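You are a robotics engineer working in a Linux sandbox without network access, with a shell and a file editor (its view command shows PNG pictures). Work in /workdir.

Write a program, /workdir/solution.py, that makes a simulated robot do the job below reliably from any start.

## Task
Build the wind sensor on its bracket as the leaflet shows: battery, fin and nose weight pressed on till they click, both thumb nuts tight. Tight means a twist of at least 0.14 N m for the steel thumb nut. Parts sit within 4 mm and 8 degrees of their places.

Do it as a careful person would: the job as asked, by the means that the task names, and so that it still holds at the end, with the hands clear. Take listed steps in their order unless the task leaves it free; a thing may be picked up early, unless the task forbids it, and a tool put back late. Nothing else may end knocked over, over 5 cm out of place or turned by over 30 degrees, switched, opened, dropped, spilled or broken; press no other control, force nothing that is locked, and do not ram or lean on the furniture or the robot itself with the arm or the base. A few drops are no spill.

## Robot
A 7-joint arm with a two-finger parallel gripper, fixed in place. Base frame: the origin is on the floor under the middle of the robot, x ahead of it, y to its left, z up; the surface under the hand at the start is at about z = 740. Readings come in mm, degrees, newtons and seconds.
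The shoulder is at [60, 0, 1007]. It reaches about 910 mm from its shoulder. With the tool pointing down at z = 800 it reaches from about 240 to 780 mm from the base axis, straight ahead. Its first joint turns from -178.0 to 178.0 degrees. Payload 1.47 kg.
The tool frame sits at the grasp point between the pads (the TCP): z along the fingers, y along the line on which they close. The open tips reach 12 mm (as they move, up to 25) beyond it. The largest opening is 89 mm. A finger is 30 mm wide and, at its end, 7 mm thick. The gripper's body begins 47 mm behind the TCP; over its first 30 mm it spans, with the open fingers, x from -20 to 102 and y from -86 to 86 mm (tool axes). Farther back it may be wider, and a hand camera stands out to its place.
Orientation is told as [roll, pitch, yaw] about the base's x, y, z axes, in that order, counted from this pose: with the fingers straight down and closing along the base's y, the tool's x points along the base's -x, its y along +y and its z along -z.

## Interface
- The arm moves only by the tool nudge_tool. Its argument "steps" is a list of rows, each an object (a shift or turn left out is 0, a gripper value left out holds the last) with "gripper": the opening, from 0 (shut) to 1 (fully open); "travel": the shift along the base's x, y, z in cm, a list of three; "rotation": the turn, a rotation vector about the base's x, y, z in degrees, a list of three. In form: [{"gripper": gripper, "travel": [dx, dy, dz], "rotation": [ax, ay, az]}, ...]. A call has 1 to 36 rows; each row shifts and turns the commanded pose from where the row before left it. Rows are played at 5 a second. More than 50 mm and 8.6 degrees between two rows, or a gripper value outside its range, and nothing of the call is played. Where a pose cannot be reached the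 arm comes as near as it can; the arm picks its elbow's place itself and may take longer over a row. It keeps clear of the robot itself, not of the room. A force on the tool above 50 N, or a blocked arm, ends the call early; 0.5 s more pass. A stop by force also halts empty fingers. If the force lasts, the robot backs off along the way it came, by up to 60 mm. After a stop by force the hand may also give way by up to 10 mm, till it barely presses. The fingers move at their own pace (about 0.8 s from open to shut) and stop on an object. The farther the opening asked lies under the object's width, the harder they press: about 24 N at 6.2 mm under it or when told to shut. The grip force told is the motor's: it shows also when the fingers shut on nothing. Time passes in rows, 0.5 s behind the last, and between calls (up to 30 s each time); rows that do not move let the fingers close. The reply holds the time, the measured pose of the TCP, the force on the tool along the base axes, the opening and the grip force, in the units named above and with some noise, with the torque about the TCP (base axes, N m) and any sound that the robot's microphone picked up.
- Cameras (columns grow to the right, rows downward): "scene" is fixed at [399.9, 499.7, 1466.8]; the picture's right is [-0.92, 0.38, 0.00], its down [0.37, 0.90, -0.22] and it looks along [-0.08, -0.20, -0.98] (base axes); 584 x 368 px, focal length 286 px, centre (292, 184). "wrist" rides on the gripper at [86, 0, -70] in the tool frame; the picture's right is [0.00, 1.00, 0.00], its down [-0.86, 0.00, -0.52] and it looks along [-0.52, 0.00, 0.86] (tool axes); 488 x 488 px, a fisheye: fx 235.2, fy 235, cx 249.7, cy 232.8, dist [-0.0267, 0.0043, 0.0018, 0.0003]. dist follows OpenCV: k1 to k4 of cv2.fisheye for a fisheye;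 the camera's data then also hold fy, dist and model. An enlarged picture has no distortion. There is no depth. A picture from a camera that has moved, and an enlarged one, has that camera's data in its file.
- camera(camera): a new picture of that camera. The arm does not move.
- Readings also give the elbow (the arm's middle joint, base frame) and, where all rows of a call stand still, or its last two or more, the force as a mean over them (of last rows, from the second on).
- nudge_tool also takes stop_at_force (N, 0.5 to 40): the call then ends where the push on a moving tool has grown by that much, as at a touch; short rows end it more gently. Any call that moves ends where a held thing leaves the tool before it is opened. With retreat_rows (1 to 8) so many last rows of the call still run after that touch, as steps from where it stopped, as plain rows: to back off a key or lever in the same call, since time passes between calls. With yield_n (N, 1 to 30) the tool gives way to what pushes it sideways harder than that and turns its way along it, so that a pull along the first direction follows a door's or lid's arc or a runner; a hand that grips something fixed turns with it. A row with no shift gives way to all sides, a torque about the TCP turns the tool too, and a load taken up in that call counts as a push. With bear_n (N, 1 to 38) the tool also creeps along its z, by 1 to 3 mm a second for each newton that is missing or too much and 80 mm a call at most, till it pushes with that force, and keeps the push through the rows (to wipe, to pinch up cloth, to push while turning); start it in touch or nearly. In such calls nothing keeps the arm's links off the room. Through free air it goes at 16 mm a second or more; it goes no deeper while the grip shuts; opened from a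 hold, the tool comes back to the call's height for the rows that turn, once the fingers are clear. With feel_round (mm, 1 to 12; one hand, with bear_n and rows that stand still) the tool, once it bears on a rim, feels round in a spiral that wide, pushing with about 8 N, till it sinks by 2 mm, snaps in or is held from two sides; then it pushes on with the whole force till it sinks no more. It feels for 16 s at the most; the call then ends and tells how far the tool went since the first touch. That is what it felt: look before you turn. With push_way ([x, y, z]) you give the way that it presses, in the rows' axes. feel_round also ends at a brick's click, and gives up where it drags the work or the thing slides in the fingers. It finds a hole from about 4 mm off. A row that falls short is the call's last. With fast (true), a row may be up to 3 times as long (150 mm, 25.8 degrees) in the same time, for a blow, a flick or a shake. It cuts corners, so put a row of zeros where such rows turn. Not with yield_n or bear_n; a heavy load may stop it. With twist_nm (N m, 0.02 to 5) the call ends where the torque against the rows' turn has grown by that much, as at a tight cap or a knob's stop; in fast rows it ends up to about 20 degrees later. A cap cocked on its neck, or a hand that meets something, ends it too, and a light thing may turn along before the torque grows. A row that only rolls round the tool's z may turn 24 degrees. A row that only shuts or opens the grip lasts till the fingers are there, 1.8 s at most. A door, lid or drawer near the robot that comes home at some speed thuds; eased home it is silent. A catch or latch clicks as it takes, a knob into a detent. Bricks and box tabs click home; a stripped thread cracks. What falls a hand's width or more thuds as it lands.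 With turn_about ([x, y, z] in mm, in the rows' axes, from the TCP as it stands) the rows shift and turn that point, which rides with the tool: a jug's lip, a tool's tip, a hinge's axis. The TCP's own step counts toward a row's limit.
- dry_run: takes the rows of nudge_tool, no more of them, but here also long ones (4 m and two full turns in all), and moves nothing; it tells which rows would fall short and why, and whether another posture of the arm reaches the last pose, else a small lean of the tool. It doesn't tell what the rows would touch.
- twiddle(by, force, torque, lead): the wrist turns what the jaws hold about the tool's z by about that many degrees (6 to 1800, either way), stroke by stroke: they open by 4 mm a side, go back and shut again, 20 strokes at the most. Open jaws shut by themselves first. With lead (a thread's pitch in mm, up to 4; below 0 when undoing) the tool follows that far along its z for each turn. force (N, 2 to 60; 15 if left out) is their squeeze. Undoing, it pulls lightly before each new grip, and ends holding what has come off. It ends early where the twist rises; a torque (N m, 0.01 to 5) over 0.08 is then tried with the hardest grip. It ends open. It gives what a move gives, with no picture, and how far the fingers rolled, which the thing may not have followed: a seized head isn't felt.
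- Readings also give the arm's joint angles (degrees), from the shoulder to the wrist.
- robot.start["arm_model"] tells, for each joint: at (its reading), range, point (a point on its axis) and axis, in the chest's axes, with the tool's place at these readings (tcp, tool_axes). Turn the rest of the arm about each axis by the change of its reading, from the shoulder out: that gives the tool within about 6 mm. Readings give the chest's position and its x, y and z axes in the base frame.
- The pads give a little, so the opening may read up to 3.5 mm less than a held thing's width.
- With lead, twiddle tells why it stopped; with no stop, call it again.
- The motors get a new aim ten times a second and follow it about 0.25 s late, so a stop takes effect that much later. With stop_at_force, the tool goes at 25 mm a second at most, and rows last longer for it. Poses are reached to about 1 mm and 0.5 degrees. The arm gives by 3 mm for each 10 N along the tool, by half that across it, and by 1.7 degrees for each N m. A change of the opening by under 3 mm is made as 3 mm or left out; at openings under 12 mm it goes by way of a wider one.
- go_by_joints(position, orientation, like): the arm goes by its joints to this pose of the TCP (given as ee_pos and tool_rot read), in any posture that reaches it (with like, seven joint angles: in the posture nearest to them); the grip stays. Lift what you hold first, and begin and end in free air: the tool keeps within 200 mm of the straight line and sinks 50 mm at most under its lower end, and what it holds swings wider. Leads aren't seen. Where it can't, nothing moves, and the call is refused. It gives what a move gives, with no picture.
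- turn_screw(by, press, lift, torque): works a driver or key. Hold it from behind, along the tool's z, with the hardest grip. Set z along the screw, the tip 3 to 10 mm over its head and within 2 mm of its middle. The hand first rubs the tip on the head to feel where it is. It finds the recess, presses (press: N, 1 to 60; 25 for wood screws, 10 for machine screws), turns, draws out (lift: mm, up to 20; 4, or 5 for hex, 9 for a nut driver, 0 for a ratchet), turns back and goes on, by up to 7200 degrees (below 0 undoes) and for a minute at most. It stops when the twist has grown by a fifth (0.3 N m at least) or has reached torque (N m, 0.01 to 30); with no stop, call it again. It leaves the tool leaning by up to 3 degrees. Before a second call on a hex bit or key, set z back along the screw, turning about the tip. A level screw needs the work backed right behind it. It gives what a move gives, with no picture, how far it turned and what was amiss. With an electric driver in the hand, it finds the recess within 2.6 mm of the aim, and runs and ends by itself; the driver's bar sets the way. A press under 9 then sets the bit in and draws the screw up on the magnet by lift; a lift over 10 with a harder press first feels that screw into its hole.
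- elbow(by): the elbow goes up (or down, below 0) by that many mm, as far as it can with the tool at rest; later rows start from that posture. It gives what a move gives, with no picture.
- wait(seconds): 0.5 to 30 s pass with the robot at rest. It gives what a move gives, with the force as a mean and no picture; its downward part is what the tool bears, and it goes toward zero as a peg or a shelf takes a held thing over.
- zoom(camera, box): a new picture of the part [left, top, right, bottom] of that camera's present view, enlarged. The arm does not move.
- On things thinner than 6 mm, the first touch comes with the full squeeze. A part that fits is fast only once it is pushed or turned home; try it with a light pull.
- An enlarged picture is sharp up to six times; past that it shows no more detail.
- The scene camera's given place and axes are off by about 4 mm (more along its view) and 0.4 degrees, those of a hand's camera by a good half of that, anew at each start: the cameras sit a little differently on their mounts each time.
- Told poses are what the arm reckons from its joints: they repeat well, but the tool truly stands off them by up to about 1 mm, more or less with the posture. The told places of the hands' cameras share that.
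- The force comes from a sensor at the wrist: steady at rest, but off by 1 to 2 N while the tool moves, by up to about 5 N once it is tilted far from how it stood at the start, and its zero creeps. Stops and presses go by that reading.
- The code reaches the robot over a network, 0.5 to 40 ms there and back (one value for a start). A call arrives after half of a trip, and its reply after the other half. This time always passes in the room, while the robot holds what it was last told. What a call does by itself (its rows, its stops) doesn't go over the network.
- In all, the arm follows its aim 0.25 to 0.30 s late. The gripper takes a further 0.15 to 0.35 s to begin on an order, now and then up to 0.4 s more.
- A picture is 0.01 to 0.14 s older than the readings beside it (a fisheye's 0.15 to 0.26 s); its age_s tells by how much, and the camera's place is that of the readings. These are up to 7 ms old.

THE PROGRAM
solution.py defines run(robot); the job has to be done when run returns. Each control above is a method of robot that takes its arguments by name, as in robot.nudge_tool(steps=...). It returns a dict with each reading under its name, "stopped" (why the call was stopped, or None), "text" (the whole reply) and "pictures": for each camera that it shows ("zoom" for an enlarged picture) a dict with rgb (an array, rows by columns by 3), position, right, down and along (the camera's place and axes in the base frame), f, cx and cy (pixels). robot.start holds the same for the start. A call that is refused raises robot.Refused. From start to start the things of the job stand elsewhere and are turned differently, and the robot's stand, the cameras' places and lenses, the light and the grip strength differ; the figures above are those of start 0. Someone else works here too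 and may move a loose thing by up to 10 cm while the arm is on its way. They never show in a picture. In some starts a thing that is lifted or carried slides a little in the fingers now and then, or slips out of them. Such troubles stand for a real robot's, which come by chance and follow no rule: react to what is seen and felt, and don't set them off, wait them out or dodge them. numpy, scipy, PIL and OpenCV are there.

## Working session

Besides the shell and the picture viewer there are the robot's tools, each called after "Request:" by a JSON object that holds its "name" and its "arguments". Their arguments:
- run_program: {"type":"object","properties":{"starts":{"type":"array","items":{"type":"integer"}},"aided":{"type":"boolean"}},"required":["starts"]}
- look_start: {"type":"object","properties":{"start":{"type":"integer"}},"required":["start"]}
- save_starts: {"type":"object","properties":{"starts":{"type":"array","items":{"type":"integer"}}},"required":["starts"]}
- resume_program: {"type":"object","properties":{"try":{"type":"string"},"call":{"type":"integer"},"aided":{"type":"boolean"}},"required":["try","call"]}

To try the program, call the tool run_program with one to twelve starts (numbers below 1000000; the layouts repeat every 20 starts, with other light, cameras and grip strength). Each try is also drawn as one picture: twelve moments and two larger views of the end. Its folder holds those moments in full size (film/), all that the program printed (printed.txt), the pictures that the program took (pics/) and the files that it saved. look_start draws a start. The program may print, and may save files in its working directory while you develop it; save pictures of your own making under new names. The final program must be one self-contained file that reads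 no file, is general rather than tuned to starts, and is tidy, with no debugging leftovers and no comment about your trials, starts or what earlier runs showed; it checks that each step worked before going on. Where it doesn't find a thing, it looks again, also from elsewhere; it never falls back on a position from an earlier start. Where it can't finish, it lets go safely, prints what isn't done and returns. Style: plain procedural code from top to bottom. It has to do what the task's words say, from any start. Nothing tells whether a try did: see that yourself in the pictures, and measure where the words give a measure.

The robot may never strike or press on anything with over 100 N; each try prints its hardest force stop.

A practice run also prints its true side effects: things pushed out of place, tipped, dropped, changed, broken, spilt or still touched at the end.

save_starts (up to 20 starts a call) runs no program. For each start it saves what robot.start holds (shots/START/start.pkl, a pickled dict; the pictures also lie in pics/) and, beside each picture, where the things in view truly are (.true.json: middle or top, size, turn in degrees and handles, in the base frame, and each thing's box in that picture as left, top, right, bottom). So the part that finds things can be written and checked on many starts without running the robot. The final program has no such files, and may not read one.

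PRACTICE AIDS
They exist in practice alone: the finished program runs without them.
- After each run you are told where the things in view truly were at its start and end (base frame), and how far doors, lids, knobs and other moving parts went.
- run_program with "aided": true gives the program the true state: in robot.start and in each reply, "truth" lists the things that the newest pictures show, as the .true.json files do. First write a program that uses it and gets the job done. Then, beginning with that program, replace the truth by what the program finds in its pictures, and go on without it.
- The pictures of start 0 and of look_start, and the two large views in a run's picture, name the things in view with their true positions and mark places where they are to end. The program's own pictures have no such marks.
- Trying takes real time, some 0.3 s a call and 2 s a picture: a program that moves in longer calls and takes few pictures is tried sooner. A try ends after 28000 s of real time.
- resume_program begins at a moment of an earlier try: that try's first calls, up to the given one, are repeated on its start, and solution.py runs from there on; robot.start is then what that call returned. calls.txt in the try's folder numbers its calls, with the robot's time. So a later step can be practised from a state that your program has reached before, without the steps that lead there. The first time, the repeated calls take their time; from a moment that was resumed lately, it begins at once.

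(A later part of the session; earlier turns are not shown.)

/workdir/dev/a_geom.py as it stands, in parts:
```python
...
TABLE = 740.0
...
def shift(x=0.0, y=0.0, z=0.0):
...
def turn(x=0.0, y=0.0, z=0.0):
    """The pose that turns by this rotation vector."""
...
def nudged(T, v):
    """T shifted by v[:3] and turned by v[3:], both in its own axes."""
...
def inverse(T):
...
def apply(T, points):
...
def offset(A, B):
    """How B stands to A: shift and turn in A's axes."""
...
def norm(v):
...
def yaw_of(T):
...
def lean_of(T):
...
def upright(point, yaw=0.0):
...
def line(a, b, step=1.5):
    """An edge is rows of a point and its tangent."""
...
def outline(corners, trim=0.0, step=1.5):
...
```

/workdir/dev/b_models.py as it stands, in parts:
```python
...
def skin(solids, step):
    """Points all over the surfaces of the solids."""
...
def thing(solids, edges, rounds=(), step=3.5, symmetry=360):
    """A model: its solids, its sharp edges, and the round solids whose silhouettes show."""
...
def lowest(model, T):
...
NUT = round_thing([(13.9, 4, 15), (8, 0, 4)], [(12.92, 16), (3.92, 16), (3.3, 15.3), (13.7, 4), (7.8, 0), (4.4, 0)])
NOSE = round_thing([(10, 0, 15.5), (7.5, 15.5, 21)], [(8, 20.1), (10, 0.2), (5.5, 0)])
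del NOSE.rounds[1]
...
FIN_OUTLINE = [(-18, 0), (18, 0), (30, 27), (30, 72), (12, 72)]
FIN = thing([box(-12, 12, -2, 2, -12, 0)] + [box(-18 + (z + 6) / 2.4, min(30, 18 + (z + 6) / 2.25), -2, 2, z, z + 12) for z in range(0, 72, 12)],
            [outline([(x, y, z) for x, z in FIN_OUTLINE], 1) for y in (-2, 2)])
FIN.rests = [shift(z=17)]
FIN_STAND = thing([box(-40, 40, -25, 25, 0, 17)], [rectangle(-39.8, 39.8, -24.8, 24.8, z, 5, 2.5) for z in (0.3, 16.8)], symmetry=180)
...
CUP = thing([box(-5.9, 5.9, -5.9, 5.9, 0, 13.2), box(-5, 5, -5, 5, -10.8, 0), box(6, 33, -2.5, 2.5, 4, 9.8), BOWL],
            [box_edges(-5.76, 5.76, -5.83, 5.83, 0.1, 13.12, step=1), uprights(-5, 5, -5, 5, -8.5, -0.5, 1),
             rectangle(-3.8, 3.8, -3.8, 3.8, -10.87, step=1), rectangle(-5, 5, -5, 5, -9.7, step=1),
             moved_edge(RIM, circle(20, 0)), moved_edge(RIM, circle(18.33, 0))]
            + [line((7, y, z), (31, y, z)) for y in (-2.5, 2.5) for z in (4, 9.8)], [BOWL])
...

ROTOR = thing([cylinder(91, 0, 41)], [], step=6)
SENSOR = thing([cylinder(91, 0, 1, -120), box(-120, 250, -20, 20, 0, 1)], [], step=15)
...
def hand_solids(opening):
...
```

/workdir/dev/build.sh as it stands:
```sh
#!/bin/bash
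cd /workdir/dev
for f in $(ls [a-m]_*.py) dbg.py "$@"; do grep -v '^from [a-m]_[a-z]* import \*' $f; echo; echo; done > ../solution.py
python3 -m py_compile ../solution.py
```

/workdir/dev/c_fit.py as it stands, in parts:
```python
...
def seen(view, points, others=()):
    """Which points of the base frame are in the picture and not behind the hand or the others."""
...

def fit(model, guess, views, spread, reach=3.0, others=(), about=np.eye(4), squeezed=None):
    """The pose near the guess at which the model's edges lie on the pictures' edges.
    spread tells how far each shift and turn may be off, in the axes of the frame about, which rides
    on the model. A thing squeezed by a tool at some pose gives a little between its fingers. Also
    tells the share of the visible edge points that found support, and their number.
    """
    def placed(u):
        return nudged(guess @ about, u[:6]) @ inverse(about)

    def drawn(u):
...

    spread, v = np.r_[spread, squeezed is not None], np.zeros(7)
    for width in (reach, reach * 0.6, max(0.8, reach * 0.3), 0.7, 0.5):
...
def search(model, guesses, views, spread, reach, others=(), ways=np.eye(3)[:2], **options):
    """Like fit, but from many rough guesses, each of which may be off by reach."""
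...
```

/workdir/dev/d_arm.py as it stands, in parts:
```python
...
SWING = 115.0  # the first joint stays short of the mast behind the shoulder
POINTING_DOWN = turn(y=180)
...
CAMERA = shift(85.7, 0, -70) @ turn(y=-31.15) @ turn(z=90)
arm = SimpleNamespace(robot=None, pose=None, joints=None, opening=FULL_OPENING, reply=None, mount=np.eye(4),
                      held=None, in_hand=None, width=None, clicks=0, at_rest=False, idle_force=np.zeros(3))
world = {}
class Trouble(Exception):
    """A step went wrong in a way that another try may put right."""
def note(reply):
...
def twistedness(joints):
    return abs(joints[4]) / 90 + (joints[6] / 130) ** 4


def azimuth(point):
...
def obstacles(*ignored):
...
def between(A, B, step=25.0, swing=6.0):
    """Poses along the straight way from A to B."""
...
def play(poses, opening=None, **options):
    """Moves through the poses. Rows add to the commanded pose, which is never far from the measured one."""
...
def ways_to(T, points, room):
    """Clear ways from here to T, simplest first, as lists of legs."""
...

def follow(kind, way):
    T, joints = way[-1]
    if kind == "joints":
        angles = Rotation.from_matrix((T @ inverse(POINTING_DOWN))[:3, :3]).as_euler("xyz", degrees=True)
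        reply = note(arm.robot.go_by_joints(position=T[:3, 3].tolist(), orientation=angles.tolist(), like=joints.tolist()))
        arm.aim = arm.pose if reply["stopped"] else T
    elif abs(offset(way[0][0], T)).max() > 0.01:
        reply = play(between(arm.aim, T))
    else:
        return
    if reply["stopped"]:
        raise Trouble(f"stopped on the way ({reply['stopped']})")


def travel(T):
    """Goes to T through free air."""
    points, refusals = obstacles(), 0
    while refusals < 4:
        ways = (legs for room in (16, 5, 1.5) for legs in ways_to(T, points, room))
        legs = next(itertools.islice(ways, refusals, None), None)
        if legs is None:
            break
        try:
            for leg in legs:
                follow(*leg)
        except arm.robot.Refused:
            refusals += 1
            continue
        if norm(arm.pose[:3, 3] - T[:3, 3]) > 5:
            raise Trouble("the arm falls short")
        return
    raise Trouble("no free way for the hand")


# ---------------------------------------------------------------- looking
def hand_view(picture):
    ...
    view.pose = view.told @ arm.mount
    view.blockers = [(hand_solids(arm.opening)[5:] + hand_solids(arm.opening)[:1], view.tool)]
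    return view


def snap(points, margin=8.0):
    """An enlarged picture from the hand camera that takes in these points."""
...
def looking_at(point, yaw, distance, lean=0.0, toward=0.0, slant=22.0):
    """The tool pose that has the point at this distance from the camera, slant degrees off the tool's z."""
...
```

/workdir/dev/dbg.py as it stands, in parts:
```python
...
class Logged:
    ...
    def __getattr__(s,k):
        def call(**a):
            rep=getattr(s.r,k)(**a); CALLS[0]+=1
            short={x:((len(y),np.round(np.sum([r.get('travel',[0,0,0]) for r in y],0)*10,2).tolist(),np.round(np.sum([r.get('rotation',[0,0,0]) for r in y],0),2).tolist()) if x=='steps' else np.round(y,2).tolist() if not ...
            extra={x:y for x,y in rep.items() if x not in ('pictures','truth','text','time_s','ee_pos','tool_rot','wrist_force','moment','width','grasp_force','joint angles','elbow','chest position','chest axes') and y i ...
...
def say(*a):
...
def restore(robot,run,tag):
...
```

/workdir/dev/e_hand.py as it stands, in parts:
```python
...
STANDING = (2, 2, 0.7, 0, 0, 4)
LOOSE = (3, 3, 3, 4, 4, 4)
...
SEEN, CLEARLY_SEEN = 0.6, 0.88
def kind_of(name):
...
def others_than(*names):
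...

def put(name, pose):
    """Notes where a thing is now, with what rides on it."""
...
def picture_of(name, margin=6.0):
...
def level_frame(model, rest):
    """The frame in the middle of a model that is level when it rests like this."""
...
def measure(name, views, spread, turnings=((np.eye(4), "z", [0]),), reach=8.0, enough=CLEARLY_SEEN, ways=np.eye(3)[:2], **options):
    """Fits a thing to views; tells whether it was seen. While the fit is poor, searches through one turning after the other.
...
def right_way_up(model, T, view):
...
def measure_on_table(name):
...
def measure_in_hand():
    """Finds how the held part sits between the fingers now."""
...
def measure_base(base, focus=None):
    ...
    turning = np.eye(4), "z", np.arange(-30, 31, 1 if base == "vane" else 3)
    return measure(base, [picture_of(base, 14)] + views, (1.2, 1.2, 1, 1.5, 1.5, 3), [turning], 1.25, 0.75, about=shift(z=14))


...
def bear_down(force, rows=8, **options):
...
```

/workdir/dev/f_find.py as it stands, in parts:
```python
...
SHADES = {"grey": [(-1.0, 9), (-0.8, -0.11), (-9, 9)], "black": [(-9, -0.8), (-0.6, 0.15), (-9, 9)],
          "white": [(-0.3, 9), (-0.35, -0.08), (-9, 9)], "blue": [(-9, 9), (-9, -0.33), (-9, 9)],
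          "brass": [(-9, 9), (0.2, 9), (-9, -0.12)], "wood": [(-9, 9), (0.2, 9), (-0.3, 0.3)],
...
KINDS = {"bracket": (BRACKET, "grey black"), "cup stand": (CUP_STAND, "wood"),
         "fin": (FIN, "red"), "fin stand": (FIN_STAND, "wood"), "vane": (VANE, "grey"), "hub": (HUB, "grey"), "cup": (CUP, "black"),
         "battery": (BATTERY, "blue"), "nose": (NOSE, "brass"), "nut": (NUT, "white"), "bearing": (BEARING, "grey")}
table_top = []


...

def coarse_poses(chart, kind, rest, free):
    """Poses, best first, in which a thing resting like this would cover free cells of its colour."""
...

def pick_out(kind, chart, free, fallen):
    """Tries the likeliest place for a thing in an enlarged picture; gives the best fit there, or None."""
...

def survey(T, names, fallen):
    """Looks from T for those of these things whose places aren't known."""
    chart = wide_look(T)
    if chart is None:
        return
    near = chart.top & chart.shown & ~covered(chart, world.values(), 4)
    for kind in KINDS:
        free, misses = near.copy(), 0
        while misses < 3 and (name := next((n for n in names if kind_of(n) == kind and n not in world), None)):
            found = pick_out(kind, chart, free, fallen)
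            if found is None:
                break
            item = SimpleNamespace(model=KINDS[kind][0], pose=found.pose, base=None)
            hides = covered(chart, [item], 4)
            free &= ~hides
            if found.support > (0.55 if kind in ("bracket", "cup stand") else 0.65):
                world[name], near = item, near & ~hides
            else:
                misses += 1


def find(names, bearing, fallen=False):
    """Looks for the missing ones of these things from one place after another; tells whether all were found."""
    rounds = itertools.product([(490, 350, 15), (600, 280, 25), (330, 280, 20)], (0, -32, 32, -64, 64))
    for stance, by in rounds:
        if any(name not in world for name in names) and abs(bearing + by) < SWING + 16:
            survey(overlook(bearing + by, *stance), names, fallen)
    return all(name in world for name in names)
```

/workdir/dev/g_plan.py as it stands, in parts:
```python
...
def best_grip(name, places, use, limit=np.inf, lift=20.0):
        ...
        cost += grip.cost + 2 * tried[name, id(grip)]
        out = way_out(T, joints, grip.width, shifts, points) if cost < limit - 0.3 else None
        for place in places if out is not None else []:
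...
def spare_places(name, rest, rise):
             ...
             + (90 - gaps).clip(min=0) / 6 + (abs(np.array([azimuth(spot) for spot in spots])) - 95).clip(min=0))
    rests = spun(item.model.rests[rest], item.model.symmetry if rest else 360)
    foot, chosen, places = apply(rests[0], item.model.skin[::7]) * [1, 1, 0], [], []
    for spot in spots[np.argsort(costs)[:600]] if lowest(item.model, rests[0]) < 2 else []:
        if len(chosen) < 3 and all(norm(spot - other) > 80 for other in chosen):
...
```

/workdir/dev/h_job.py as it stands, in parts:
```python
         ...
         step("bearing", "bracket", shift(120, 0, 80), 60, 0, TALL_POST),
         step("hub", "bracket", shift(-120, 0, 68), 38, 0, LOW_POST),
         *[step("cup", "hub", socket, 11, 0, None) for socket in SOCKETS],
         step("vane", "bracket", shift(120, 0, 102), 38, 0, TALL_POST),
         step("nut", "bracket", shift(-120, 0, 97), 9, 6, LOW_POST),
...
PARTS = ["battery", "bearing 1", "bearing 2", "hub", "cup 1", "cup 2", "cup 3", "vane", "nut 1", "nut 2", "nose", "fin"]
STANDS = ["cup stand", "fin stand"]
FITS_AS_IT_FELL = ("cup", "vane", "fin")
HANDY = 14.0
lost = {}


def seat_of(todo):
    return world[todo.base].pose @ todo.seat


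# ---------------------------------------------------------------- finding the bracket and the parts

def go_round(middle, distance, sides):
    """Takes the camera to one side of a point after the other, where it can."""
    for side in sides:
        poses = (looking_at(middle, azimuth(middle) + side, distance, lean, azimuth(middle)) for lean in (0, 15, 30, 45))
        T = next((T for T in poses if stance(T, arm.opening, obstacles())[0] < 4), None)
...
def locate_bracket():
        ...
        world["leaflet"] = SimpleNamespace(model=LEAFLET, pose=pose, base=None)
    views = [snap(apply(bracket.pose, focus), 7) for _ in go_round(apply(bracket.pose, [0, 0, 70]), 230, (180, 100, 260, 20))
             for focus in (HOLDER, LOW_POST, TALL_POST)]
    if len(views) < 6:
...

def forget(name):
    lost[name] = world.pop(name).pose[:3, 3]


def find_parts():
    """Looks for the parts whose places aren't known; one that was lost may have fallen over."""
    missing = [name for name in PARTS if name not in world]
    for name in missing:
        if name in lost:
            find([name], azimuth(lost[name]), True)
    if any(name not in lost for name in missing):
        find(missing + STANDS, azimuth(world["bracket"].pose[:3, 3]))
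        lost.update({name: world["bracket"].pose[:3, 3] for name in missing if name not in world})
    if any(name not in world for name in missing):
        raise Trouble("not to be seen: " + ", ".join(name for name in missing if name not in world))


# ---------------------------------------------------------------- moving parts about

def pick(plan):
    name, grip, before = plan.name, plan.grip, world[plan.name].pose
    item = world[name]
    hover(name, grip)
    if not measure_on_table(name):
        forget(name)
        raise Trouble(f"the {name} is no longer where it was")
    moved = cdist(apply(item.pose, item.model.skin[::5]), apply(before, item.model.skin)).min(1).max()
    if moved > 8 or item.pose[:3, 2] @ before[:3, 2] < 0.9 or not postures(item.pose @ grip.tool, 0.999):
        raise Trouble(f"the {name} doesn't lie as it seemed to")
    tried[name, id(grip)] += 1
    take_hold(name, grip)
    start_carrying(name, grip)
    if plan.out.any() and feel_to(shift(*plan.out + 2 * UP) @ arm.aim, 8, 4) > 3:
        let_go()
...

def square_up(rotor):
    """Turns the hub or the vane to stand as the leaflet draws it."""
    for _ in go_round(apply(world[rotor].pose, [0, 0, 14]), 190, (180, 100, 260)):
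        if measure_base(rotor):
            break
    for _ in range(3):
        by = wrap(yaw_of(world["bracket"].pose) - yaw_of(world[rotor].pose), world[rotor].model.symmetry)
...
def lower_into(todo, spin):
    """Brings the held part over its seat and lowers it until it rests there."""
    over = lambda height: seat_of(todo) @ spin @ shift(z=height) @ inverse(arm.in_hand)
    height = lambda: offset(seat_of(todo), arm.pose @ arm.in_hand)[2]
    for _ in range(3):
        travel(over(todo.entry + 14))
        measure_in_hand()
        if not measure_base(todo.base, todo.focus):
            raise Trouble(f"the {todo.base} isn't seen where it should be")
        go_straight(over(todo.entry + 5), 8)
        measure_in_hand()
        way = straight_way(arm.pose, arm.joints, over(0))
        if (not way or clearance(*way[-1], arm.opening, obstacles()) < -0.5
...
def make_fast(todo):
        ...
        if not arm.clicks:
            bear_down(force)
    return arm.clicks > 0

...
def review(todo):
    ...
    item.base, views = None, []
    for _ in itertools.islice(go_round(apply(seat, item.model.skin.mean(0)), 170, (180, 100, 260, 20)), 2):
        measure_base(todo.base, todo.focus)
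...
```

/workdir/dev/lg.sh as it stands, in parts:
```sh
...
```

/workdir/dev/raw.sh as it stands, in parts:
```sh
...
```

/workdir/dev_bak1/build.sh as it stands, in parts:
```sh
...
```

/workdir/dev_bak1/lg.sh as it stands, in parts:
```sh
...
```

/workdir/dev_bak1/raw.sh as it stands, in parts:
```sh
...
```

```bash
cd /workdir/dev; cat > ed.py <<'E'
"helpers for edits"
def sub(f,old,new,n=1):
    s=open('/workdir/dev/'+f).read(); assert s.count(old)>=1,(f,old[:60]); assert n!=1 or s.count(old)==1,('many',f,old[:60])
    open('/workdir/dev/'+f,'w').write(s.replace(old,new))
def redef(f,name,new):
    "replace the function of this name"
    import re
    s=open('/workdir/dev/'+f).read(); m=re.search(r'^def %s\(.*?(?=^\S|\Z)'%name,s,re.S|re.M); assert m,name
    tail=m.group(0)[len(m.group(0).rstrip('\n')):]
    open('/workdir/dev/'+f,'w').write(s[:m.start()]+new.strip('\n')+tail+s[m.end():])
E
python3 - <<'E'
from ed import *
sub('f_find.py','"white": [(-0.3, 9)','"white": [(-0.55, 9)')
sub('f_find.py','''"fin": (FIN, "red"), "fin stand": (FIN_STAND, "wood"),''','''"fin stand": (FIN_STAND, "wood"), "fin": (FIN, "red"),''')
sub('f_find.py','''table_top = []
''','''STANDS = ["cup stand", "fin stand"]
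STANCES = [(490, 350, 15), (620, 280, 25), (330, 280, 20), (720, 230, 25)]
table_top = []
chance = np.random.default_rng(0)
''')
sub('h_job.py','STANDS = ["cup stand", "fin stand"]\n','')
redef('f_find.py','coarse_poses','''
def yaws_of(model, rest):
    """The yaws to try for a thing that rests like this: the longer it is, the closer together."""
    size = np.ptp(apply(rest, model.skin)[:, :2], axis=0).max()
    return np.arange(0, max(model.symmetry if lean_of(rest) < 1 else 360, 1), np.clip(round(400 / size), 2, 10))


def coarse_poses(chart, kind, rest, values):
    """Scores and poses, best first, in which a thing resting like this would cover cells with high values."""
    model = KINDS[kind][0]
    points = apply(rest, model.skin)
    middle = np.r_[np.median(points[:, :2], 0), 0]
    probes = [(chance.permutation(points)[:90] - middle, values)]
    size = np.ptp(points[:, :2], axis=0).max()
    stride = 1 + int(size / 100)
    cells = chart.grid[::stride, ::stride][ndimage.maximum_filter(values, 9)[::stride, ::stride] > 0.3]
    height, under_eye = chart.eye[2] - TABLE, np.r_[chart.eye[:2], TABLE]
    spots = cells + (under_eye - cells) * np.median(points[:, 2]) / height
    spots = spots[norm(spots - under_eye) < 1.15 * height]
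    if not len(spots):
        return []
    around = np.mgrid[-1:1:40j, -1:1:40j, :1].reshape(3, -1).T * (size * 0.7 + 25) + np.median(points, 0)
    gap = cdist(around[:, :2], points[:, :2]).min(1)
    probes.append((around[abs(gap - 18) < 6][::3] - middle, 1 - 0.6 * values))
    return [(score, T @ shift(*-middle) @ rest) for score, T in best_spots(chart, probes, spots, yaws_of(model, rest))]


def poses_in_stand(chart):
    """Scores and poses, best first, of the fin either way round in its stand."""
    if "fin stand" not in world:
        return []
    stand = world["fin stand"].pose
    probes = [(apply(FIN.rests[0], FIN.skin[::5]), likeness(chart, "red") * chart.shown)]
    return [(score, T @ FIN.rests[0]) for score, T in best_spots(chart, probes, stand[None, :3, 3], yaw_of(stand) + np.array([0, 180]))]
''')
redef('f_find.py','pick_out','''
def merit(found):
    return (found.support - 0.55) * np.sqrt(found.count)


def pick_out(kind, chart, free, fallen):
    """Tries the likeliest place for a thing in an enlarged picture; gives the best fit there, or None."""
    model, shades = KINDS[kind]
    values = cv2.GaussianBlur(np.maximum(likeness(chart, shades), 0.35 * fallen * ~chart.bare) * free, (0, 0), 1.2)
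    rests = model.rests if fallen else model.rests[:1]
    lists = [poses_in_stand(chart) if rest is FIN.rests[0] else coarse_poses(chart, kind, rest, values) for rest in rests]
    score, best = max((pair for poses in lists for pair in poses), key=lambda pair: pair[0], default=(0, None))
    if score < 0.25:
        return None
    middle, fits = model.skin.mean(0), []
    view = snap(apply(best, model.skin), 12 + 8 * fallen)
    spread = {"bracket": (2, 2, 3, 0.5, 0.5, 2), "cup": LOOSE}.get(kind, STANDING)
    for rest, poses in zip(rests, lists):
        near = [(s, T) for s, T in poses if s > 0.5 * score and norm(apply(T, middle) - apply(best, middle)) < 30]
        if near:
            guesses = [T for s, T in near[:72] if s > 0.75 * near[0][0]]
            fits.append(search(model, guesses, [view], spread, 10, others_than(), about=level_frame(model, rest)))
            say('pick_out', kind, view.n, len(fits), '%.2f %.2f' % (near[0][0], fits[-1].support), fits[-1].count, len(guesses), fits[-1].pose[:3, 3], fits[-1].pose[2, :3])  # DBG
    return max(fits, key=merit)
''')
redef('f_find.py','survey','''
def survey(T, names, fallen):
    """Looks from T for those of these things whose places aren't known."""
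    chart = wide_look(T)
    if chart is None:
        return
    unknown = chart.top & chart.shown & ~covered(chart, world.values(), 4)
    for kind in KINDS:
        free, misses = unknown.copy(), 0
        while misses < 3 and (name := next((n for n in names if kind_of(n) == kind and n not in world), None)):
            found = pick_out(kind, chart, free, fallen and kind not in STANDS)
            if found is None:
                break
            item = SimpleNamespace(model=KINDS[kind][0], pose=found.pose, base=None)
            hides = covered(chart, [item], 4)
            free &= ~hides
            if found.support > (0.55 if kind in ["bracket"] + STANDS else 0.65) and found.count > 20:
                world[name], unknown = item, unknown & ~hides
            else:
                misses += 1
''')
redef('f_find.py','find','''
def find(names, bearing, fallen=False):
    """Looks for the missing ones of these things from one place after another; tells whether all were found."""
    stands = STANDS if "bracket" in world else []
    for by, stance in sorted(itertools.product((0, -32, 32, -64, 64), STANCES), key=lambda way: STANCES.index(way[1]) + abs(way[0]) / 30):
        if any(name not in world for name in names) and abs(bearing + by) < SWING + 16:
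            survey(overlook(bearing + by + chance.uniform(-6, 6), *stance), [*names, *stands], fallen)
    return all(name in world for name in names)
''')
E
grep -n "STANDS" *.py | head -20
```

```text
f_find.py:13:STANDS = ["cup stand", "fin stand"]
f_find.py:189:            found = pick_out(kind, chart, free, fallen and kind not in STANDS)
f_find.py:195:            if found.support > (0.55 if kind in ["bracket"] + STANDS else 0.65) and found.count > 20:
f_find.py:203:    stands = STANDS if "bracket" in world else []
h_job.py:92:        find(missing + STANDS, azimuth(world["bracket"].pose[:3, 3]))
```

```bash
cd /workdir/dev; ./lg.sh 031 5 | grep "stand" | head; python3 - <<'E'
from ed import *
# models
sub('b_models.py','''[outline([(x, y, z) for x, z in FIN_OUTLINE], 1) for y in (-2, 2)])''','''[outline([(x, y, z) for x, z in FIN_OUTLINE], 1) for y in (-2, 2)]
            + [line((x, -1.5, z), (x, 1.5, z), 0.25) for x, z in FIN_OUTLINE])''')
sub('b_models.py','[(8, 20.1), (10, 0.2), (5.5, 0)])','[(8, 20.1), (10, 0.2), (5.5, 0), (4.3, 1.2)])')
# axle prior
sub('c_fit.py','''def fit(model, guess, views, spread, reach=3.0, others=(), about=np.eye(4), squeezed=None):''','''def fit(model, guess, views, spread, reach=3.0, others=(), about=np.eye(4), squeezed=None, axle=None):''')
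sub('c_fit.py','''    on the model. A thing squeezed by a tool at some pose gives a little between its fingers. Also
    tells the share of the visible edge points that found support, and their number.
    """
    def placed(u):
        return nudged(guess @ about, u[:6]) @ inverse(about)
''','''    on the model. A thing squeezed by a tool at some pose gives a little between its fingers; one on
    an axle is expected upright at that point. Also tells the share of the visible edge points that
    found support, and their number.
    """
    expected = (guess if axle is None else upright(axle, yaw_of(guess))) @ about

    def placed(u):
        return nudged(expected, u[:6]) @ inverse(about)
''')
sub('c_fit.py','''np.r_[spread, squeezed is not None], np.zeros(7)''','''np.r_[spread, squeezed is not None], np.r_[offset(expected, guess @ about), 0]''')
sub('d_arm.py','''    view.blockers = [(hand_solids(arm.opening)[5:] + hand_solids(arm.opening)[:1], view.tool)]
    return view
''','''    view.blockers = [(fingers(arm.opening), view.tool)]
    return view


def fingers(opening):
    """The solids of the hand that show in its camera."""
    return hand_solids(opening)[5:] + hand_solids(opening)[:1]
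''')
sub('e_hand.py','''def put(name, pose):''','''def in_sight(points, T, *names):
    """The share of these points, on the named things, that nothing hides from the camera of a tool at T."""
    arm.lens.pose = T @ CAMERA
    near = [(solids, pose) for solids, pose in others_than(arm.held, *names) if norm(pose[:3, 3] - points[0]) < 330]
    return seen(arm.lens, points, near).mean()


def body_of(name):
    """Some points all over a thing."""
    item = world[name]
    return apply(item.pose, item.model.skin[::1 + len(item.model.skin) // 30])


def put(name, pose):''')
sub('e_hand.py','''    return measure(base, [picture_of(base, 14)] + views, (1.2, 1.2, 1, 1.5, 1.5, 3), [turning], 1.25, 0.75, about=shift(z=14))
''','''    nodding = shift(z=14), "y", range(-4, 5, 2)
    return measure(base, [picture_of(base, 14)] + views, (0.8, 0.8, 0.6, 1, 1.5, 3), [nodding, turning], 1.25, 0.75,
                   about=shift(z=14), axle=apply(world["bracket"].pose, AXLES[base]))
''')
sub('b_models.py','''ROTOR = thing(''','''AXLES = {"hub": (-120, 0, 68), "vane": (120, 0, 102)}
ROTOR = thing(''')
sub('h_job.py','shift(-120, 0, 68)','shift(*AXLES["hub"])')
sub('h_job.py','shift(120, 0, 102)','shift(*AXLES["vane"])')
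sub('g_plan.py','''        out = way_out(T''','''        if cost < limit - 0.3:
            cost += 6 * (1 - in_sight(body_of(name), T @ shift(z=-40), name))
        out = way_out(T''')
# refusals
sub('dbg.py','''            rep=getattr(s.r,k)(**a); CALLS[0]+=1
''','''            try: rep=getattr(s.r,k)(**a); CALLS[0]+=1
            except s.Refused as e: CALLS[0]+=1; print('# REFUSED',k,e,str(a)[:250],file=s.f,flush=True); raise
''')
E
sed -n 1,40p fake.py; grep -c . ../runs/031_start3/calls.txt; sed -n 118,128p ../runs/031_start3/calls.txt | cut -c1-250
```

```text
pick_out cup stand 16 1 0.92 0.70 383 47 [361.46 569.61 739.86] [0. 0. 1.]
pick_out fin stand 18 1 0.75 0.65 126 25 [908.04 212.42 740.14] [0. 0. 1.]
pick_out fin stand 33 1 0.69 0.81 126 36 [907.48 212.03 740.37] [0. 0. 1.]
"kinematic dry run of the whole job on true layouts"
from off import *
import h_job,g_plan,f_find,e_hand,d_arm,traceback
from h_job import *
LOG=[]
class Fake:
    class Refused(Exception): pass
    def __init__(s): s.T=arm.pose.copy(); s.J=arm.joints.copy(); s.w=88.8; s.t=0
    def rep(s,**k):
        a=Rotation.from_matrix((s.T@inverse(POINTING_DOWN))[:3,:3]).as_euler('xyz',degrees=True)
        return {'joint angles':s.J,'width':s.w,'ee_pos':s.T[:3,3].copy(),'tool_rot':a,'stopped':None,'wrist_force':np.zeros(3),'moment':0,**k}
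    def nudge_tool(s,steps,**o):
        for r in steps:
            s.T=s.T.copy(); s.T[:3,3]+=np.array(r['travel'])*10; s.T[:3,:3]=turn(*r['rotation'])[:3,:3]@s.T[:3,:3]
            J=min(postures(s.T,.9999),key=lambda j:abs(j-s.J).max(),default=None)
            if J is None or abs(J-s.J).max()>50: LOG.append('!jump')
            if J is not None: s.J=J
            if 'gripper' in r: s.w=max(r['gripper']*88.8,arm.width or 0)
        return s.rep(heard='snap' if o.get('bear_n',0)>15 else None)
    def go_by_joints(s,position,orientation,like):
        s.T=shift(*position); s.T[:3,:3]=Rotation.from_euler('xyz',orientation,degrees=True).as_matrix()@POINTING_DOWN[:3,:3]; s.J=np.array(like); return s.rep()
    def wait(s,seconds): return s.rep()
    def twiddle(s,**k): s.T=shift(z=-4)@s.T; return s.rep(stopped='torque')
def say(*a):
    if a[0] in('plan','aside','swing','TROUBLE'): LOG.append(' '.join(x if isinstance(x,str) else str(np.round(np.array(x,float)).astype(int)) if not isinstance(x,Exception) else str(x) for x in a).replace('plan ','').replace(' [0 0 0]',''))
for m in (h_job,g_plan,f_find,e_hand,d_arm):
    m.say=say; m.checkpoint=lambda *a:0; m.measure=lambda *a,**k:True; m.snap=lambda *a:SimpleNamespace(tool=arm.pose,n=0); m.right_way_up=lambda m,T,v:T; m.search=lambda m,g,*a,**k:SimpleNamespace(pose=g[4],support=1); m.print=lambda *a:0
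for s in eval(sys.argv[1]):
    truth_world(s); table_top.clear(); tried.clear(); LOG.clear(); t=time.time(); p,j=arm.pose,arm.joints
    for v in sweep(s):
        c=table_map(v)
        if c: r=ndimage.distance_transform_edt(c.bare)*2>30; table_top.extend(c.grid[::10,::10][r[::10,::10]])
    arm.pose,arm.joints,arm.opening=p,j,88.8
    for i in world.values(): i.base=None
    for x in STEPS: x.name=None; x.fast=False
    arm.held=arm.width=None; arm.robot=Fake()
    T=overlook(azimuth(world['bracket'].pose[:3,3])); arm.robot.T=T; arm.robot.J=postures(T)[0]; note(arm.robot.rep()); arm.aim=T
    try: build()
    except Trouble as e: LOG.append('FAILED')
    print(s,'%ds'%(time.time()-t),'|'.join(LOG),flush=True)
132
118 183.0 s wait
119 183.0 s zoom
120 185.2 s nudge_tool
121 187.3 s nudge_tool
122 188.5 s wait
123 188.5 s zoom
124 191.2 s nudge_tool
125 192.8 s nudge_tool
126 194.3 s wait
127 194.4 s zoom
128 197.9 s nudge_tool
```

```bash
cd /workdir/dev; python3 - <<'E'
from ed import *
sub('dbg.py',"except s.Refused as e: CALLS[0]+=1; print","except s.Refused as e: print")
redef('h_job.py','go_round','''
def go_round(middle, distance, *names):
    """Takes the camera to one side of a point after the other, where it can, and where it sees the named things."""
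    points = body_of(names[0]) if names else middle[None]
    for side in (180, 100, 260, 20, 140, 220, 320, 60):
        for far, lean in itertools.product((1, 1.4), (0, 15, 30, 45)):
            T = looking_at(middle, azimuth(middle) + side, far * distance, lean, azimuth(middle))
            if stance(T, arm.opening, obstacles())[0] < 4 and (not names or in_sight(points, T, *names) > 0.7):
                travel(T)
                yield
                break


def middle_of(name):
    return apply(world[name].pose, world[name].model.skin.mean(0))
''')
sub('h_job.py','''    views = [snap(apply(bracket.pose, focus), 7) for _ in go_round(apply(bracket.pose, [0, 0, 70]), 230, (180, 100, 260, 20))
''','''    views = [snap(apply(bracket.pose, focus), 7) for _ in itertools.islice(go_round(apply(bracket.pose, [0, 0, 70]), 230), 4)
''')
redef('h_job.py','forget','''
def forget(name):
    lost[name] = world.pop(name).pose[:3, 3]
    if name == "fin":
        world.pop("fin stand", None)


def examine(name):
    """Looks at a part from two sides to make sure how it lies."""
    item, middle, fits = world[name], middle_of(name), []
    model, views = item.model, [picture_of(name, 14) for _ in itertools.islice(go_round(middle, 170, name), 2)]
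    for rest in model.rests if views else []:
        centred = shift(*-apply(rest, model.skin.mean(0)) * [1, 1, 0]) @ rest
        guesses = [upright((*middle[:2], TABLE), yaw) @ centred for yaw in yaws_of(model, rest)]
        fits.append(search(model, guesses, views, LOOSE if model is CUP else STANDING, 10, others_than(name), about=level_frame(model, rest)))
        say('examine', name, views[0].n, len(fits), '%.2f' % fits[-1].support, fits[-1].count, fits[-1].pose[:3, 3], fits[-1].pose[2, :3])  # DBG
    if fits:
        found = max(fits, key=lambda found: found.support)
        item.pose = right_way_up(model, found.pose, views[0])
        if found.support < SEEN:
            forget(name)
''')
sub('h_job.py','''        if name in lost:
            find([name], azimuth(lost[name]), True)
''','''        if name in lost and find([name], azimuth(lost[name]), True):
            examine(name)
''')
sub('h_job.py','''    hover(name, grip)
    if not measure_on_table(name):
        forget(name)
''','''    hover(name, grip)
    hidden = in_sight(body_of(name), arm.pose, name) < 0.6
    if not any(measure_on_table(name) for _ in (itertools.islice(go_round(middle_of(name), 170, name), 2) if hidden else [0])):
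        forget(name)
''')
sub('h_job.py','''    tried[name, id(grip)] += 1
''','''    tried[name, id(grip)] += 1
    if hidden:
        hover(name, grip)
''')
sub('h_job.py','''    for _ in go_round(apply(world[rotor].pose, [0, 0, 14]), 190, (180, 100, 260)):
        if measure_base(rotor):
            break
''','''    look_over(rotor)
''')
sub('h_job.py','''def square_up(rotor):''','''def look_over(base, focus=None):
    """Measures the bracket, the hub or the vane from farther off, from one side after the other until it is seen."""
    middle = apply(world[base].pose, np.mean(focus or [(0, 0, 14)], 0))
    if not any(measure_base(base, focus) for _ in go_round(middle, 190)):
        raise Trouble(f"the {base} isn't seen where it should be")


def square_up(rotor):''')
sub('h_job.py','''        if not measure_base(todo.base, todo.focus):
            raise Trouble(f"the {todo.base} isn't seen where it should be")
''','''        if not measure_base(todo.base, todo.focus):
            look_over(todo.base, todo.focus)
            travel(over(todo.entry + 14))
            measure_in_hand()
''')
sub('h_job.py','''go_round(apply(seat, item.model.skin.mean(0)), 170, (180, 100, 260, 20)), 2)''','''go_round(apply(seat, item.model.skin.mean(0)), 170), 2)''')
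sub('h_job.py','''            bear_down(force)
''','''            bear_down(force, yield_n=2)
''')
sub('g_plan.py',''' if lowest(item.model, rests[0]) < 2 else []:''',''':''')
sub('g_plan.py','''    rests = spun(item.model.rests[rest], item.model.symmetry if rest else 360)
''','''    rests = spun(item.model.rests[rest], item.model.symmetry if rest else 360)
    rise -= min(5, lowest(item.model, rests[0]))
''')
E
cat > x2.py <<'E'
def run(robot):
    restore(robot,'031_start4','11'); build(11)
E
./build.sh x2.py
```

```text
(no output)
```

Request:
{"name": "resume_program", "arguments": {"try": "031_start4", "call": 444, "aided": true}}

```text
start 4: the program ran to its end; ended at 991 s after 79 calls; force stops 0; side effects: none; picture: runs/032_start4/film.png
truly, at the start (base frame, mm): bearing middle [356.0, -281.0, 751.0], turned 160.0 degrees; bearing middle [438.0, -290.0, 751.0], turned 32.0 degrees; rotor hub middle [646.0, -64.0, 754.0], turned 63.0 degrees; wind cup middle [386.0, 354.0, 748.0], turned 63.0 degrees; wind cup middle [494.0, 17.0, 748.0], turned 41.0 degrees; wind cup middle [363.0, -112.0, 748.0], turned 146.0 degrees; vane arm middle [441.0, -513.0, 754.0], turned -111.0 degrees; tail fin middle [610.0, -458.0, 787.0], turned -77.0 degrees; nose weight middle [544.0, -546.0, 751.0], turned 20.0 degrees; sensor battery middle [604.0, -189.0, 756.0], turned -137.0 degrees; steel thumb nut middle [591.0, -243.0, 748.0], turned 163.0 degrees; steel thumb nut middle [342.0, 154.0, 748.0], turned -76.0 degrees; cup stand middle [508.0, 150.0, 752.0], turned -90.0 degrees
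truly, at the end (base frame, mm): bearing middle [520.0, -300.0, 831.0], turned -141.0 degrees; rotor hub middle [521.0, -60.0, 822.0], turned -87.0 degrees; wind cup middle [540.0, -11.0, 826.0], turned 63.0 degrees; wind cup middle [553.0, -101.0, 826.0], turned -57.0 degrees; wind cup middle [469.0, -68.0, 827.0], turned -177.0 degrees; vane arm middle [520.0, -332.0, 856.0], turned -89.0 degrees; tail fin middle [522.0, -415.0, 888.0], turned -90.0 degrees; nose weight middle [519.0, -247.0, 865.0], turned 22.0 degrees; sensor battery middle [520.0, -180.0, 798.0], turned 90.0 degrees; steel thumb nut middle [520.0, -60.0, 845.0], turned -137.0 degrees; steel thumb nut middle [520.0, -300.0, 879.0], turned -129.0 degrees; leaflet middle [822.0, -140.0, 873.0], turned -94.0 degrees; fin stand middle [609.0, -453.0, 748.0], turned -76.0 degrees
```

```bash
cd /workdir/dev; ./raw.sh 032 4 452 480 | cut -c1-215; ./lg.sh 032 4 | tail -22
```

```text
452 {(7,[-0.26,-0.39,-27.78],[-0.0,0.0,0.0]),stop_at_force: 6} [609.7,-456.7,798.0] [-0.1,0.0,105.3] [-0.5,-0.9,0.7] [0.13,-0.09,0.01] 16.8 0.0 [-39.2,65.9,-1.4,42.4,1.5,71.6,34.5]  
453 {(1,[0.0,0.0,0.0],[0.0,0.0,0.0])} [609.8,-456.8,798.0] [-0.1,0.0,105.3] [-0.4,-0.9,1.0] [0.15,-0.1,0.01] 3.9 25.7 [-39.2,65.9,-1.4,42.5,1.5,71.5,34.5] {mean force: [-0.47,-0.89,0.81]} 
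454 {(3,[-0.0,0.0,20.0],[-0.0,0.0,-0.0])} [609.6,-456.3,817.3] [-0.1,0.0,105.3] [-0.5,-0.9,0.6] [0.15,-0.08,0.01] 3.9 25.6 [-39.1,64.8,-1.5,41.4,1.5,73.8,34.5]  
# measure fin 1 [1.36 0.25 0.54 0.11 -0.35 0.2 ] 0.90 140
457 go_by_joints {position: [512.82,-414.36,969.94],orientation: [-1.62,-0.5,86.86],} [512.4,-413.6,970.1] [-1.6,-0.5,86.8] [-0.5,-0.8,0.6] [0.11,-0.09,0.01] 3.9 25.9 [-41.4,27.8,-2.1,79.3,2.5,72.0,49.3]  
458 {(2,[-0.16,-0.36,-45.78],[-0.02,0.01,-0.03])} [513.2,-414.2,924.8] [-1.6,-0.5,86.8] [-0.5,-0.7,0.9] [0.11,-0.07,0.01] 3.9 25.8 [-41.2,29.3,-2.3,84.4,2.8,65.4,48.9]  
# measure fin 2 [-0.14 0.16 0.08 0.13 0.12 0.01] 0.95 139
# measure vane 4 [-0.26 -0.54 0.33 -1.49 -2.28 -0.08] 0.89 124
463 {(1,[1.27,2.95,-4.46],[-2.31,1.74,-0.16])} [514.2,-412.1,919.8] [-0.2,1.9,86.8] [-0.4,-0.9,0.7] [0.14,-0.08,0.0] 3.9 26.2 [-39.3,29.0,-3.1,85.8,0.2,63.8,51.1]  
# measure fin 5 [0.11 0.07 0.05 0.02 0.01 -0.1 ] 0.94 138
466 {(1,[-0.05,0.02,-2.55],[-0.01,0.02,0.1])} [514.5,-411.2,917.2] [-0.2,1.9,86.8] [-0.5,-0.8,0.8] [0.12,-0.07,0.01] 3.9 26.1 [-39.3,29.1,-3.1,86.1,0.2,63.5,51.1]  
467 {(9,[0.0,-0.32,-8.49],[-0.0,0.0,-0.0]),stop_at_force: 3} [513.9,-411.4,909.0] [-0.3,1.9,86.8] [-0.5,-1.1,0.9] [0.09,-0.08,0.02] 3.9 25.7 [-39.3,29.4,-3.1,87.1,0.2,62.2,51.1]  
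468 {(2,[0.0,-0.11,-3.0],[-0.0,0.0,-0.0]),stop_at_force: 4} [513.9,-411.1,905.7] [-0.2,1.9,86.8] [-0.5,-0.9,1.2] [0.13,-0.07,0.01] 3.9 25.1 [-39.3,29.6,-3.1,87.3,0.3,61.8,51.1]  
# felt [-0.9 -0.09 2.83 0.21 0.04 0.01] [-0.1 -0.1 0.5]
469 {(8,[0.0,0.0,0.0],[0.0,0.0,0.0]),bear_n: 12.7,,yield_n: 2} [515.2,-412.2,895.2] [-0.1,1.9,87.0] [-1.3,-0.1,10.5] [0.36,-0.06,0.07] 3.9 25.7 [-39.2,30.6,-3.2,87.5,0.3,60.7,50.9] {mean force: [-1.07,-0.3,7.11]} 
470 {(8,[0.0,0.0,0.0],[0.0,0.0,0.0]),bear_n: 19.7,,yield_n: 2} [516.6,-412.4,893.4] [-0.5,1.5,87.1] [-1.6,0.1,18.3] [0.49,-0.05,0.13] 3.9 25.7 [-39.4,30.9,-3.1,87.3,0.8,60.5,50.4] {mean force: [-1.97,0.47,17.14]} 
471 {(8,[0.0,0.0,0.0],[0.0,0.0,0.0]),bear_n: 25.7,,yield_n: 2} [517.2,-413.6,889.8] [-0.6,1.5,87.3] [-1.3,0.1,24.3] [0.48,0.03,0.11] 3.9 25.6 [-39.5,31.4,-3.1,87.2,1.0,60.1,50.1] {mean force: [-1.58,0.32,22.92],hear
472 {(1,[0.0,0.0,0.0],[0.0,0.0,0.0])} [517.1,-414.1,892.3] [-0.5,1.3,87.4] [-0.5,-0.9,0.7] [0.14,-0.09,0.0] 14.0 0.1 [-39.5,31.3,-3.1,86.7,1.1,60.8,49.9] {mean force: [-0.58,-0.89,1.08]} 
473 {(6,[-0.37,1.07,39.98],[0.0,0.0,0.0]),stop_at_force: 15} [512.8,-409.7,911.0] [0.1,1.5,86.9] [-0.6,-0.7,0.9] [0.11,-0.1,0.0] 14.0 0.0 [-38.8,29.3,-3.8,86.6,0.7,63.2,50.7]  
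# measure vane 7 [0.42 -0.44 -0.12 0.37 0.97 1.62] 0.80 549
# measure fin 8 [2.15 0.35 -1.12 -0.49 -0.45 -2.19] 0.99 167
# sits fin [2.15 0.35 -1.12] 0.66844059048737
# checkpoint e 477
478 go_by_joints {position: [532.31,-101.41,969.97],orientation: [0.0,-0.03,167.89],} [532.5,-100.9,969.7] [0.2,-0.1,167.8] [-0.7,-0.8,0.8] [0.12,-0.11,0.02] 14.0 0.1 [-14.1,2.6,2.2,113.4,-0.3,64.1,0.3]  
479 {(3,[0.01,-0.23,-53.58],[-0.0,-0.03,-0.03])} [533.0,-101.3,916.0] [0.1,-0.2,167.7] [-0.6,-0.8,0.9] [0.12,-0.1,0.02] 14.0 0.0 [-14.0,6.0,2.0,118.5,-0.4,55.8,0.5]  
felt [-0.9 -0.09 2.83 0.21 0.04 0.01] [-0.1 -0.1 0.5]
measure vane 7 [0.42 -0.44 -0.12 0.37 0.97 1.62] 0.80 549
measure fin 8 [2.15 0.35 -1.12 -0.49 -0.45 -2.19] 0.99 167
sits fin [2.15 0.35 -1.12] 0.66844059048737
checkpoint e 477
measure hub 9 [-0.13 -0.53 -0.91 -0.28 0.04 0.19] 0.86 287
measure hub 11 [0.22 0.3 0.12 0.75 -0.33 -0.53] 0.92 324
review cup 1 10 [0.04 0.38 -0.27 -0.35 4.63 1.18] 0.9483211
sits cup 1 [0.04 0.38 -0.27] 4.639676195167572
measure hub 13 [-0.46 0.7 0.23 0.68 0.37 0.09] 0.89 385
measure hub 15 [-0.12 -0.39 0.25 -0.58 0.12 0.1 ] 0.95 364
review cup 3 14 [0.28 0.16 0.12 0.98 6.05 1.24] 0.9389949
sits cup 3 [0.28 0.16 0.12] 6.128504948863425
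measure hub 17 [0.25 -0.16 0.22 0.42 -0.17 0.04] 0.94 368
measure hub 19 [-0.01 -0.22 0.05 -1.04 0.03 0.3 ] 0.88 406
review cup 2 18 [-0.09 -0.13 0.32 -1.44 3.81 0.54] 0.90789473
sits cup 2 [-0.09 -0.13 0.32] 4.074904129681321
measure hub 21 [-0.15 0.4 -0.47 0.22 0.88 -0.19] 0.92 490
measure vane 22 [-1.73 0.32 -0.93 1.09 2.46 -0.63] 0.76 390
swing vane 2.3167829295936713 vane 1.9365033102115372
measure vane 23 [0.66 0.45 0.78 -0.76 1.09 0.42] 0.76 351
measure vane 24 [-0.16 -0.01 -0.09 -0.09 0.04 0.26] 0.74 360
```

```bash
cd /workdir/dev; python3 - <<'E'
from ed import *
sub('h_job.py','''    over = lambda height: seat_of(todo) @ spin @ shift(z=height) @ inverse(arm.in_hand)
    height = lambda: offset(seat_of(todo), arm.pose @ arm.in_hand)[2]
''','''    over = lambda height: loaded_seat(todo) @ spin @ shift(z=height) @ inverse(arm.in_hand)
    height = lambda: offset(seat_of(todo), arm.pose @ arm.in_hand)[2]
''')
sub('h_job.py','''    return world[todo.base].pose @ todo.seat

''','''    return world[todo.base].pose @ todo.seat


def loaded_seat(todo):
    """The seat as it stands under a push: the vane has play on its post and dips at its tail."""
    seat = seat_of(todo)
    return upright(seat[:3, 3], yaw_of(seat)) @ turn(y=3) if todo.kind == "fin" else seat

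''')
E
cat > x2.py <<'E'
def run(robot):
    restore(robot,'031_start3','0')
    v=pickle.load(open('/workdir/runs/031_start3/view048.pkl','rb'))
    for k,T in v['world'].items(): world[k].pose=T
    arm.held,arm.in_hand,arm.width,arm.aim='nose',v['in_hand'],20,arm.pose
    try: free_the_hand()
    except Trouble as e: print(e)
E
./build.sh x2.py
```

```text
(no output)
```

Request:
{"name": "resume_program", "arguments": {"try": "031_start3", "call": 119, "aided": true}}

```text
start 3: the program ran to its end; ended at 189 s after 8 calls; force stops 0; side effects: wind weight is still touched; picture: runs/033_start3/film.png
truly, at the start (base frame, mm): bearing middle [370.0, 345.0, 751.0], turned 10.0 degrees; bearing middle [580.0, 448.0, 751.0], turned 111.0 degrees; rotor hub middle [517.0, 244.0, 754.0], turned -16.0 degrees; wind cup middle [457.0, 306.0, 748.0], turned -150.0 degrees; wind cup middle [512.0, 521.0, 748.0], turned 127.0 degrees; wind cup middle [279.0, 668.0, 748.0], turned 43.0 degrees; vane arm middle [685.0, 34.0, 754.0], turned 94.0 degrees; tail fin middle [823.0, 76.0, 787.0], turned -50.0 degrees; nose weight middle [527.0, 378.0, 751.0], turned -81.0 degrees; sensor battery middle [305.0, 375.0, 756.0], turned 106.0 degrees; steel thumb nut middle [635.0, 167.0, 748.0], turned -47.0 degrees; steel thumb nut middle [717.0, 279.0, 748.0], turned 99.0 degrees; cup stand middle [395.0, 536.0, 752.0], turned -45.0 degrees
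truly, at the end (base frame, mm): bearing middle [370.0, 345.0, 751.0], turned 10.0 degrees; bearing middle [580.0, 448.0, 751.0], turned 111.0 degrees; rotor hub middle [517.0, 244.0, 754.0], turned -16.0 degrees; wind cup middle [457.0, 306.0, 748.0], turned -150.0 degrees; wind cup middle [512.0, 521.0, 748.0], turned 127.0 degrees; wind cup middle [279.0, 668.0, 748.0], turned 43.0 degrees; vane arm middle [685.0, 34.0, 754.0], turned 94.0 degrees; tail fin middle [823.0, 76.0, 787.0], turned -50.0 degrees; nose weight middle [231.0, 472.0, 870.0], turned -5.0 degrees; sensor battery middle [305.0, 375.0, 756.0], turned 106.0 degrees; steel thumb nut middle [635.0, 167.0, 748.0], turned -47.0 degrees; steel thumb nut middle [552.0, 100.0, 748.0], turned 99.0 degrees; cup stand middle [395.0, 536.0, 752.0], turned -45.0 degrees
no free way for the hand
```

```bash
cd /workdir/dev; W=600 ./raw.sh 033 3 0 999
```

```text
# measure nose 0 [0. -0.07 0.55 -0.29 -0.03 -0. ] 1.00 37
# REFUSED go_by_joints it found no way there; nothing moved {position: [226.40492643107504,446.1333679778677,905.561485073574],orientation: [-0.9090203017721601,40.15622262097928,-120.34999087771698],like: [86.88024686450524,0.45886831227096536,0.0,140.57406307067959,95.87554396641133,-16.407
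53 {(3,[0.0,0.1,50.0],[0.0,0.0,-0.0])} [230.8,453.6,843.6] [-0.1,-36.0,86.4] [0.1,0.4,0.4] [-0.12,0.04,0.0] 19.2 28.4 [65.7,6.2,9.4,139.1,96.1,5.8,73.9]  
# REFUSED go_by_joints it found no way there; nothing moved {position: [226.42803721344018,446.16724907433604,845.5664564847181],orientation: [-0.9037250503342792,40.16067857052928,-120.34839432783718],like: [80.19570548774072,8.099686966319155,0.0,154.37367349755584,31.066531040878118,-24.19
# REFUSED go_by_joints it found no way there; nothing moved {position: [226.40492643107504,446.1333679778677,905.561485073574],orientation: [-0.9090203017721601,40.15622262097928,-120.34999087771698],like: [86.88024686450524,0.45886831227096536,0.0,140.57406307067959,95.87554396641133,-16.407
54 {(3,[-0.49,-0.19,50.29],[0.1,-0.01,-0.1])} [229.8,452.8,893.0] [-0.1,-36.0,86.4] [0.3,0.3,-0.3] [-0.08,0.07,0.02] 19.2 27.6 [64.7,-3.0,9.2,144.4,67.4,8.3,102.9]  
# REFUSED go_by_joints it found no way there; nothing moved {position: [226.42803721344018,446.16724907433604,845.5664564847181],orientation: [-0.9037250503342792,40.16067857052928,-120.34839432783718],like: [80.19570548774072,8.099686966319155,0.0,154.37367349755584,31.066531040878118,-24.19
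```

```bash
cd /workdir/dev; grep REFUSED ../runs/033_start3/log.txt | head -2 | cut -c200-; python3 - <<'E'
import pickle,glob,numpy as np
np.set_printoptions(suppress=True,precision=0,linewidth=170)
for r in ('029_start0','029_start1','029_start2','031_start4'):
    last=None
    for f in sorted(glob.glob(f'/workdir/runs/{r}/view*.pkl')):
        v=pickle.load(open(f,'rb'))
        if v['held'] and 'cup' in v['held'] and v['tool'][2,2]>-0.6 and v['held']!=last: print(r,v['held'],v['joints'],v['tool'][:3,2].round(2).tolist()); last=v['held']
print(pickle.load(open('/workdir/shots/0/start.pkl','rb'))['arm_model']['range'])
E
```

```text
87771698], 'like': [86.88024686450524, 0.45886831227096536, 0.0, 140.57406307067959, 95.87554396641133, -16.407
9432783718], 'like': [80.19570548774072, 8.099686966319155, 0.0, 154.37367349755584, 31.066531040878118, -24.19
029_start0 cup 3 [ 78.  56.  -0.  84. -64. 110.  54.] [0.71, -0.7, -0.0]
029_start0 cup 2 [  62.   26.    0.  143. -134.   83.  -98.] [0.96, 0.28, 0.01]
029_start0 cup 1 [ 80.  58.  -0.  79. -62. 112.  53.] [0.7, -0.71, -0.01]
029_start1 cup 2 [  64.   55.    1.   86.  -49.  120. -118.] [0.25, -0.97, 0.02]
029_start1 cup 3 [ 66.  42.  -0. 111. -57. 106.  37.] [0.5, -0.86, -0.0]
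029_start1 cup 1 [  56.   19.    3.  155. -109.   88.  -95.] [0.98, -0.2, -0.01]
029_start2 cup 1 [  62.   62.    0.   73.  -67.  113. -130.] [0.5, -0.87, 0.02]
029_start2 cup 2 [ 64.  61.  -0.  75. -67. 111.  50.] [0.55, -0.83, 0.01]
029_start2 cup 3 [ 65.  60.  -0.  77. -68. 108.  51.] [0.6, -0.8, -0.01]
031_start4 cup 1 [ 30.  36.   0. 121. -63. 101.  70.] [0.01, -1.0, 0.01]
031_start4 cup 3 [  18.   19.    3.  158. -112.   91.  -94.] [0.69, -0.73, 0.01]
031_start4 cup 2 [ 29.  27.   1. 138. -77.  93.  76.] [0.28, -0.96, -0.02]
[[-175.0, 175.0], [-116.0, 118.0], [-175.0, 175.0], [-3.0, 181.0], [-175.0, 175.0], [-95.0, 178.0], [-175.0, 175.0]]
```

```bash
cd /workdir/dev; python3 - <<'E'
from ed import *
sub('d_arm.py','''    return abs(joints[4]) / 90 + (joints[6] / 130) ** 4
''','''    return abs(joints[4]) / 90 + max(0, 22 - joints[5]) / 6 + (joints[6] / 130) ** 4
''')
redef('d_arm.py','follow','''
def follow(kind, way):
    T, joints = way[-1]
    if kind == "joints":
        angles = Rotation.from_matrix((T @ inverse(POINTING_DOWN))[:3, :3]).as_euler("xyz", degrees=True)
        reply = note(arm.robot.go_by_joints(position=T[:3, 3].tolist(), orientation=angles.tolist(), like=joints.tolist()))
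        arm.aim = arm.pose if reply["stopped"] else T
    elif kind == "rows":
        reply = play([pose for (A, _), (B, _) in zip(way, way[1:]) for pose in between(A, B)], stop_at_force=15)
    elif abs(offset(way[0][0], T)).max() > 0.01:
        reply = play(between(arm.aim, T))
    else:
        return
    if reply["stopped"]:
        raise Trouble(f"stopped on the way ({reply['stopped']})")
''')
redef('d_arm.py','travel','''
def travel(T):
    """Goes to T through free air. If the robot refuses one way after another, the first is felt along row by row."""
    points = obstacles()
    for passed_over, by_rows in ((0, False), (1, False), (3, False), (0, True)):
        ways = (legs for room in (16, 5, 1.5) for legs in ways_to(T, points, room))
        legs = next(itertools.islice(ways, passed_over, None), [])
        if not legs and not passed_over:
            break
        try:
            for kind, way in legs:
                follow("rows" if by_rows else kind, way)
        except arm.robot.Refused:
            continue
        if legs and norm(arm.pose[:3, 3] - T[:3, 3]) > 5:
            raise Trouble("the arm falls short")
        if legs:
            return
    raise Trouble("no free way for the hand")
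''')
E
./build.sh
```

```text
(no output)
```

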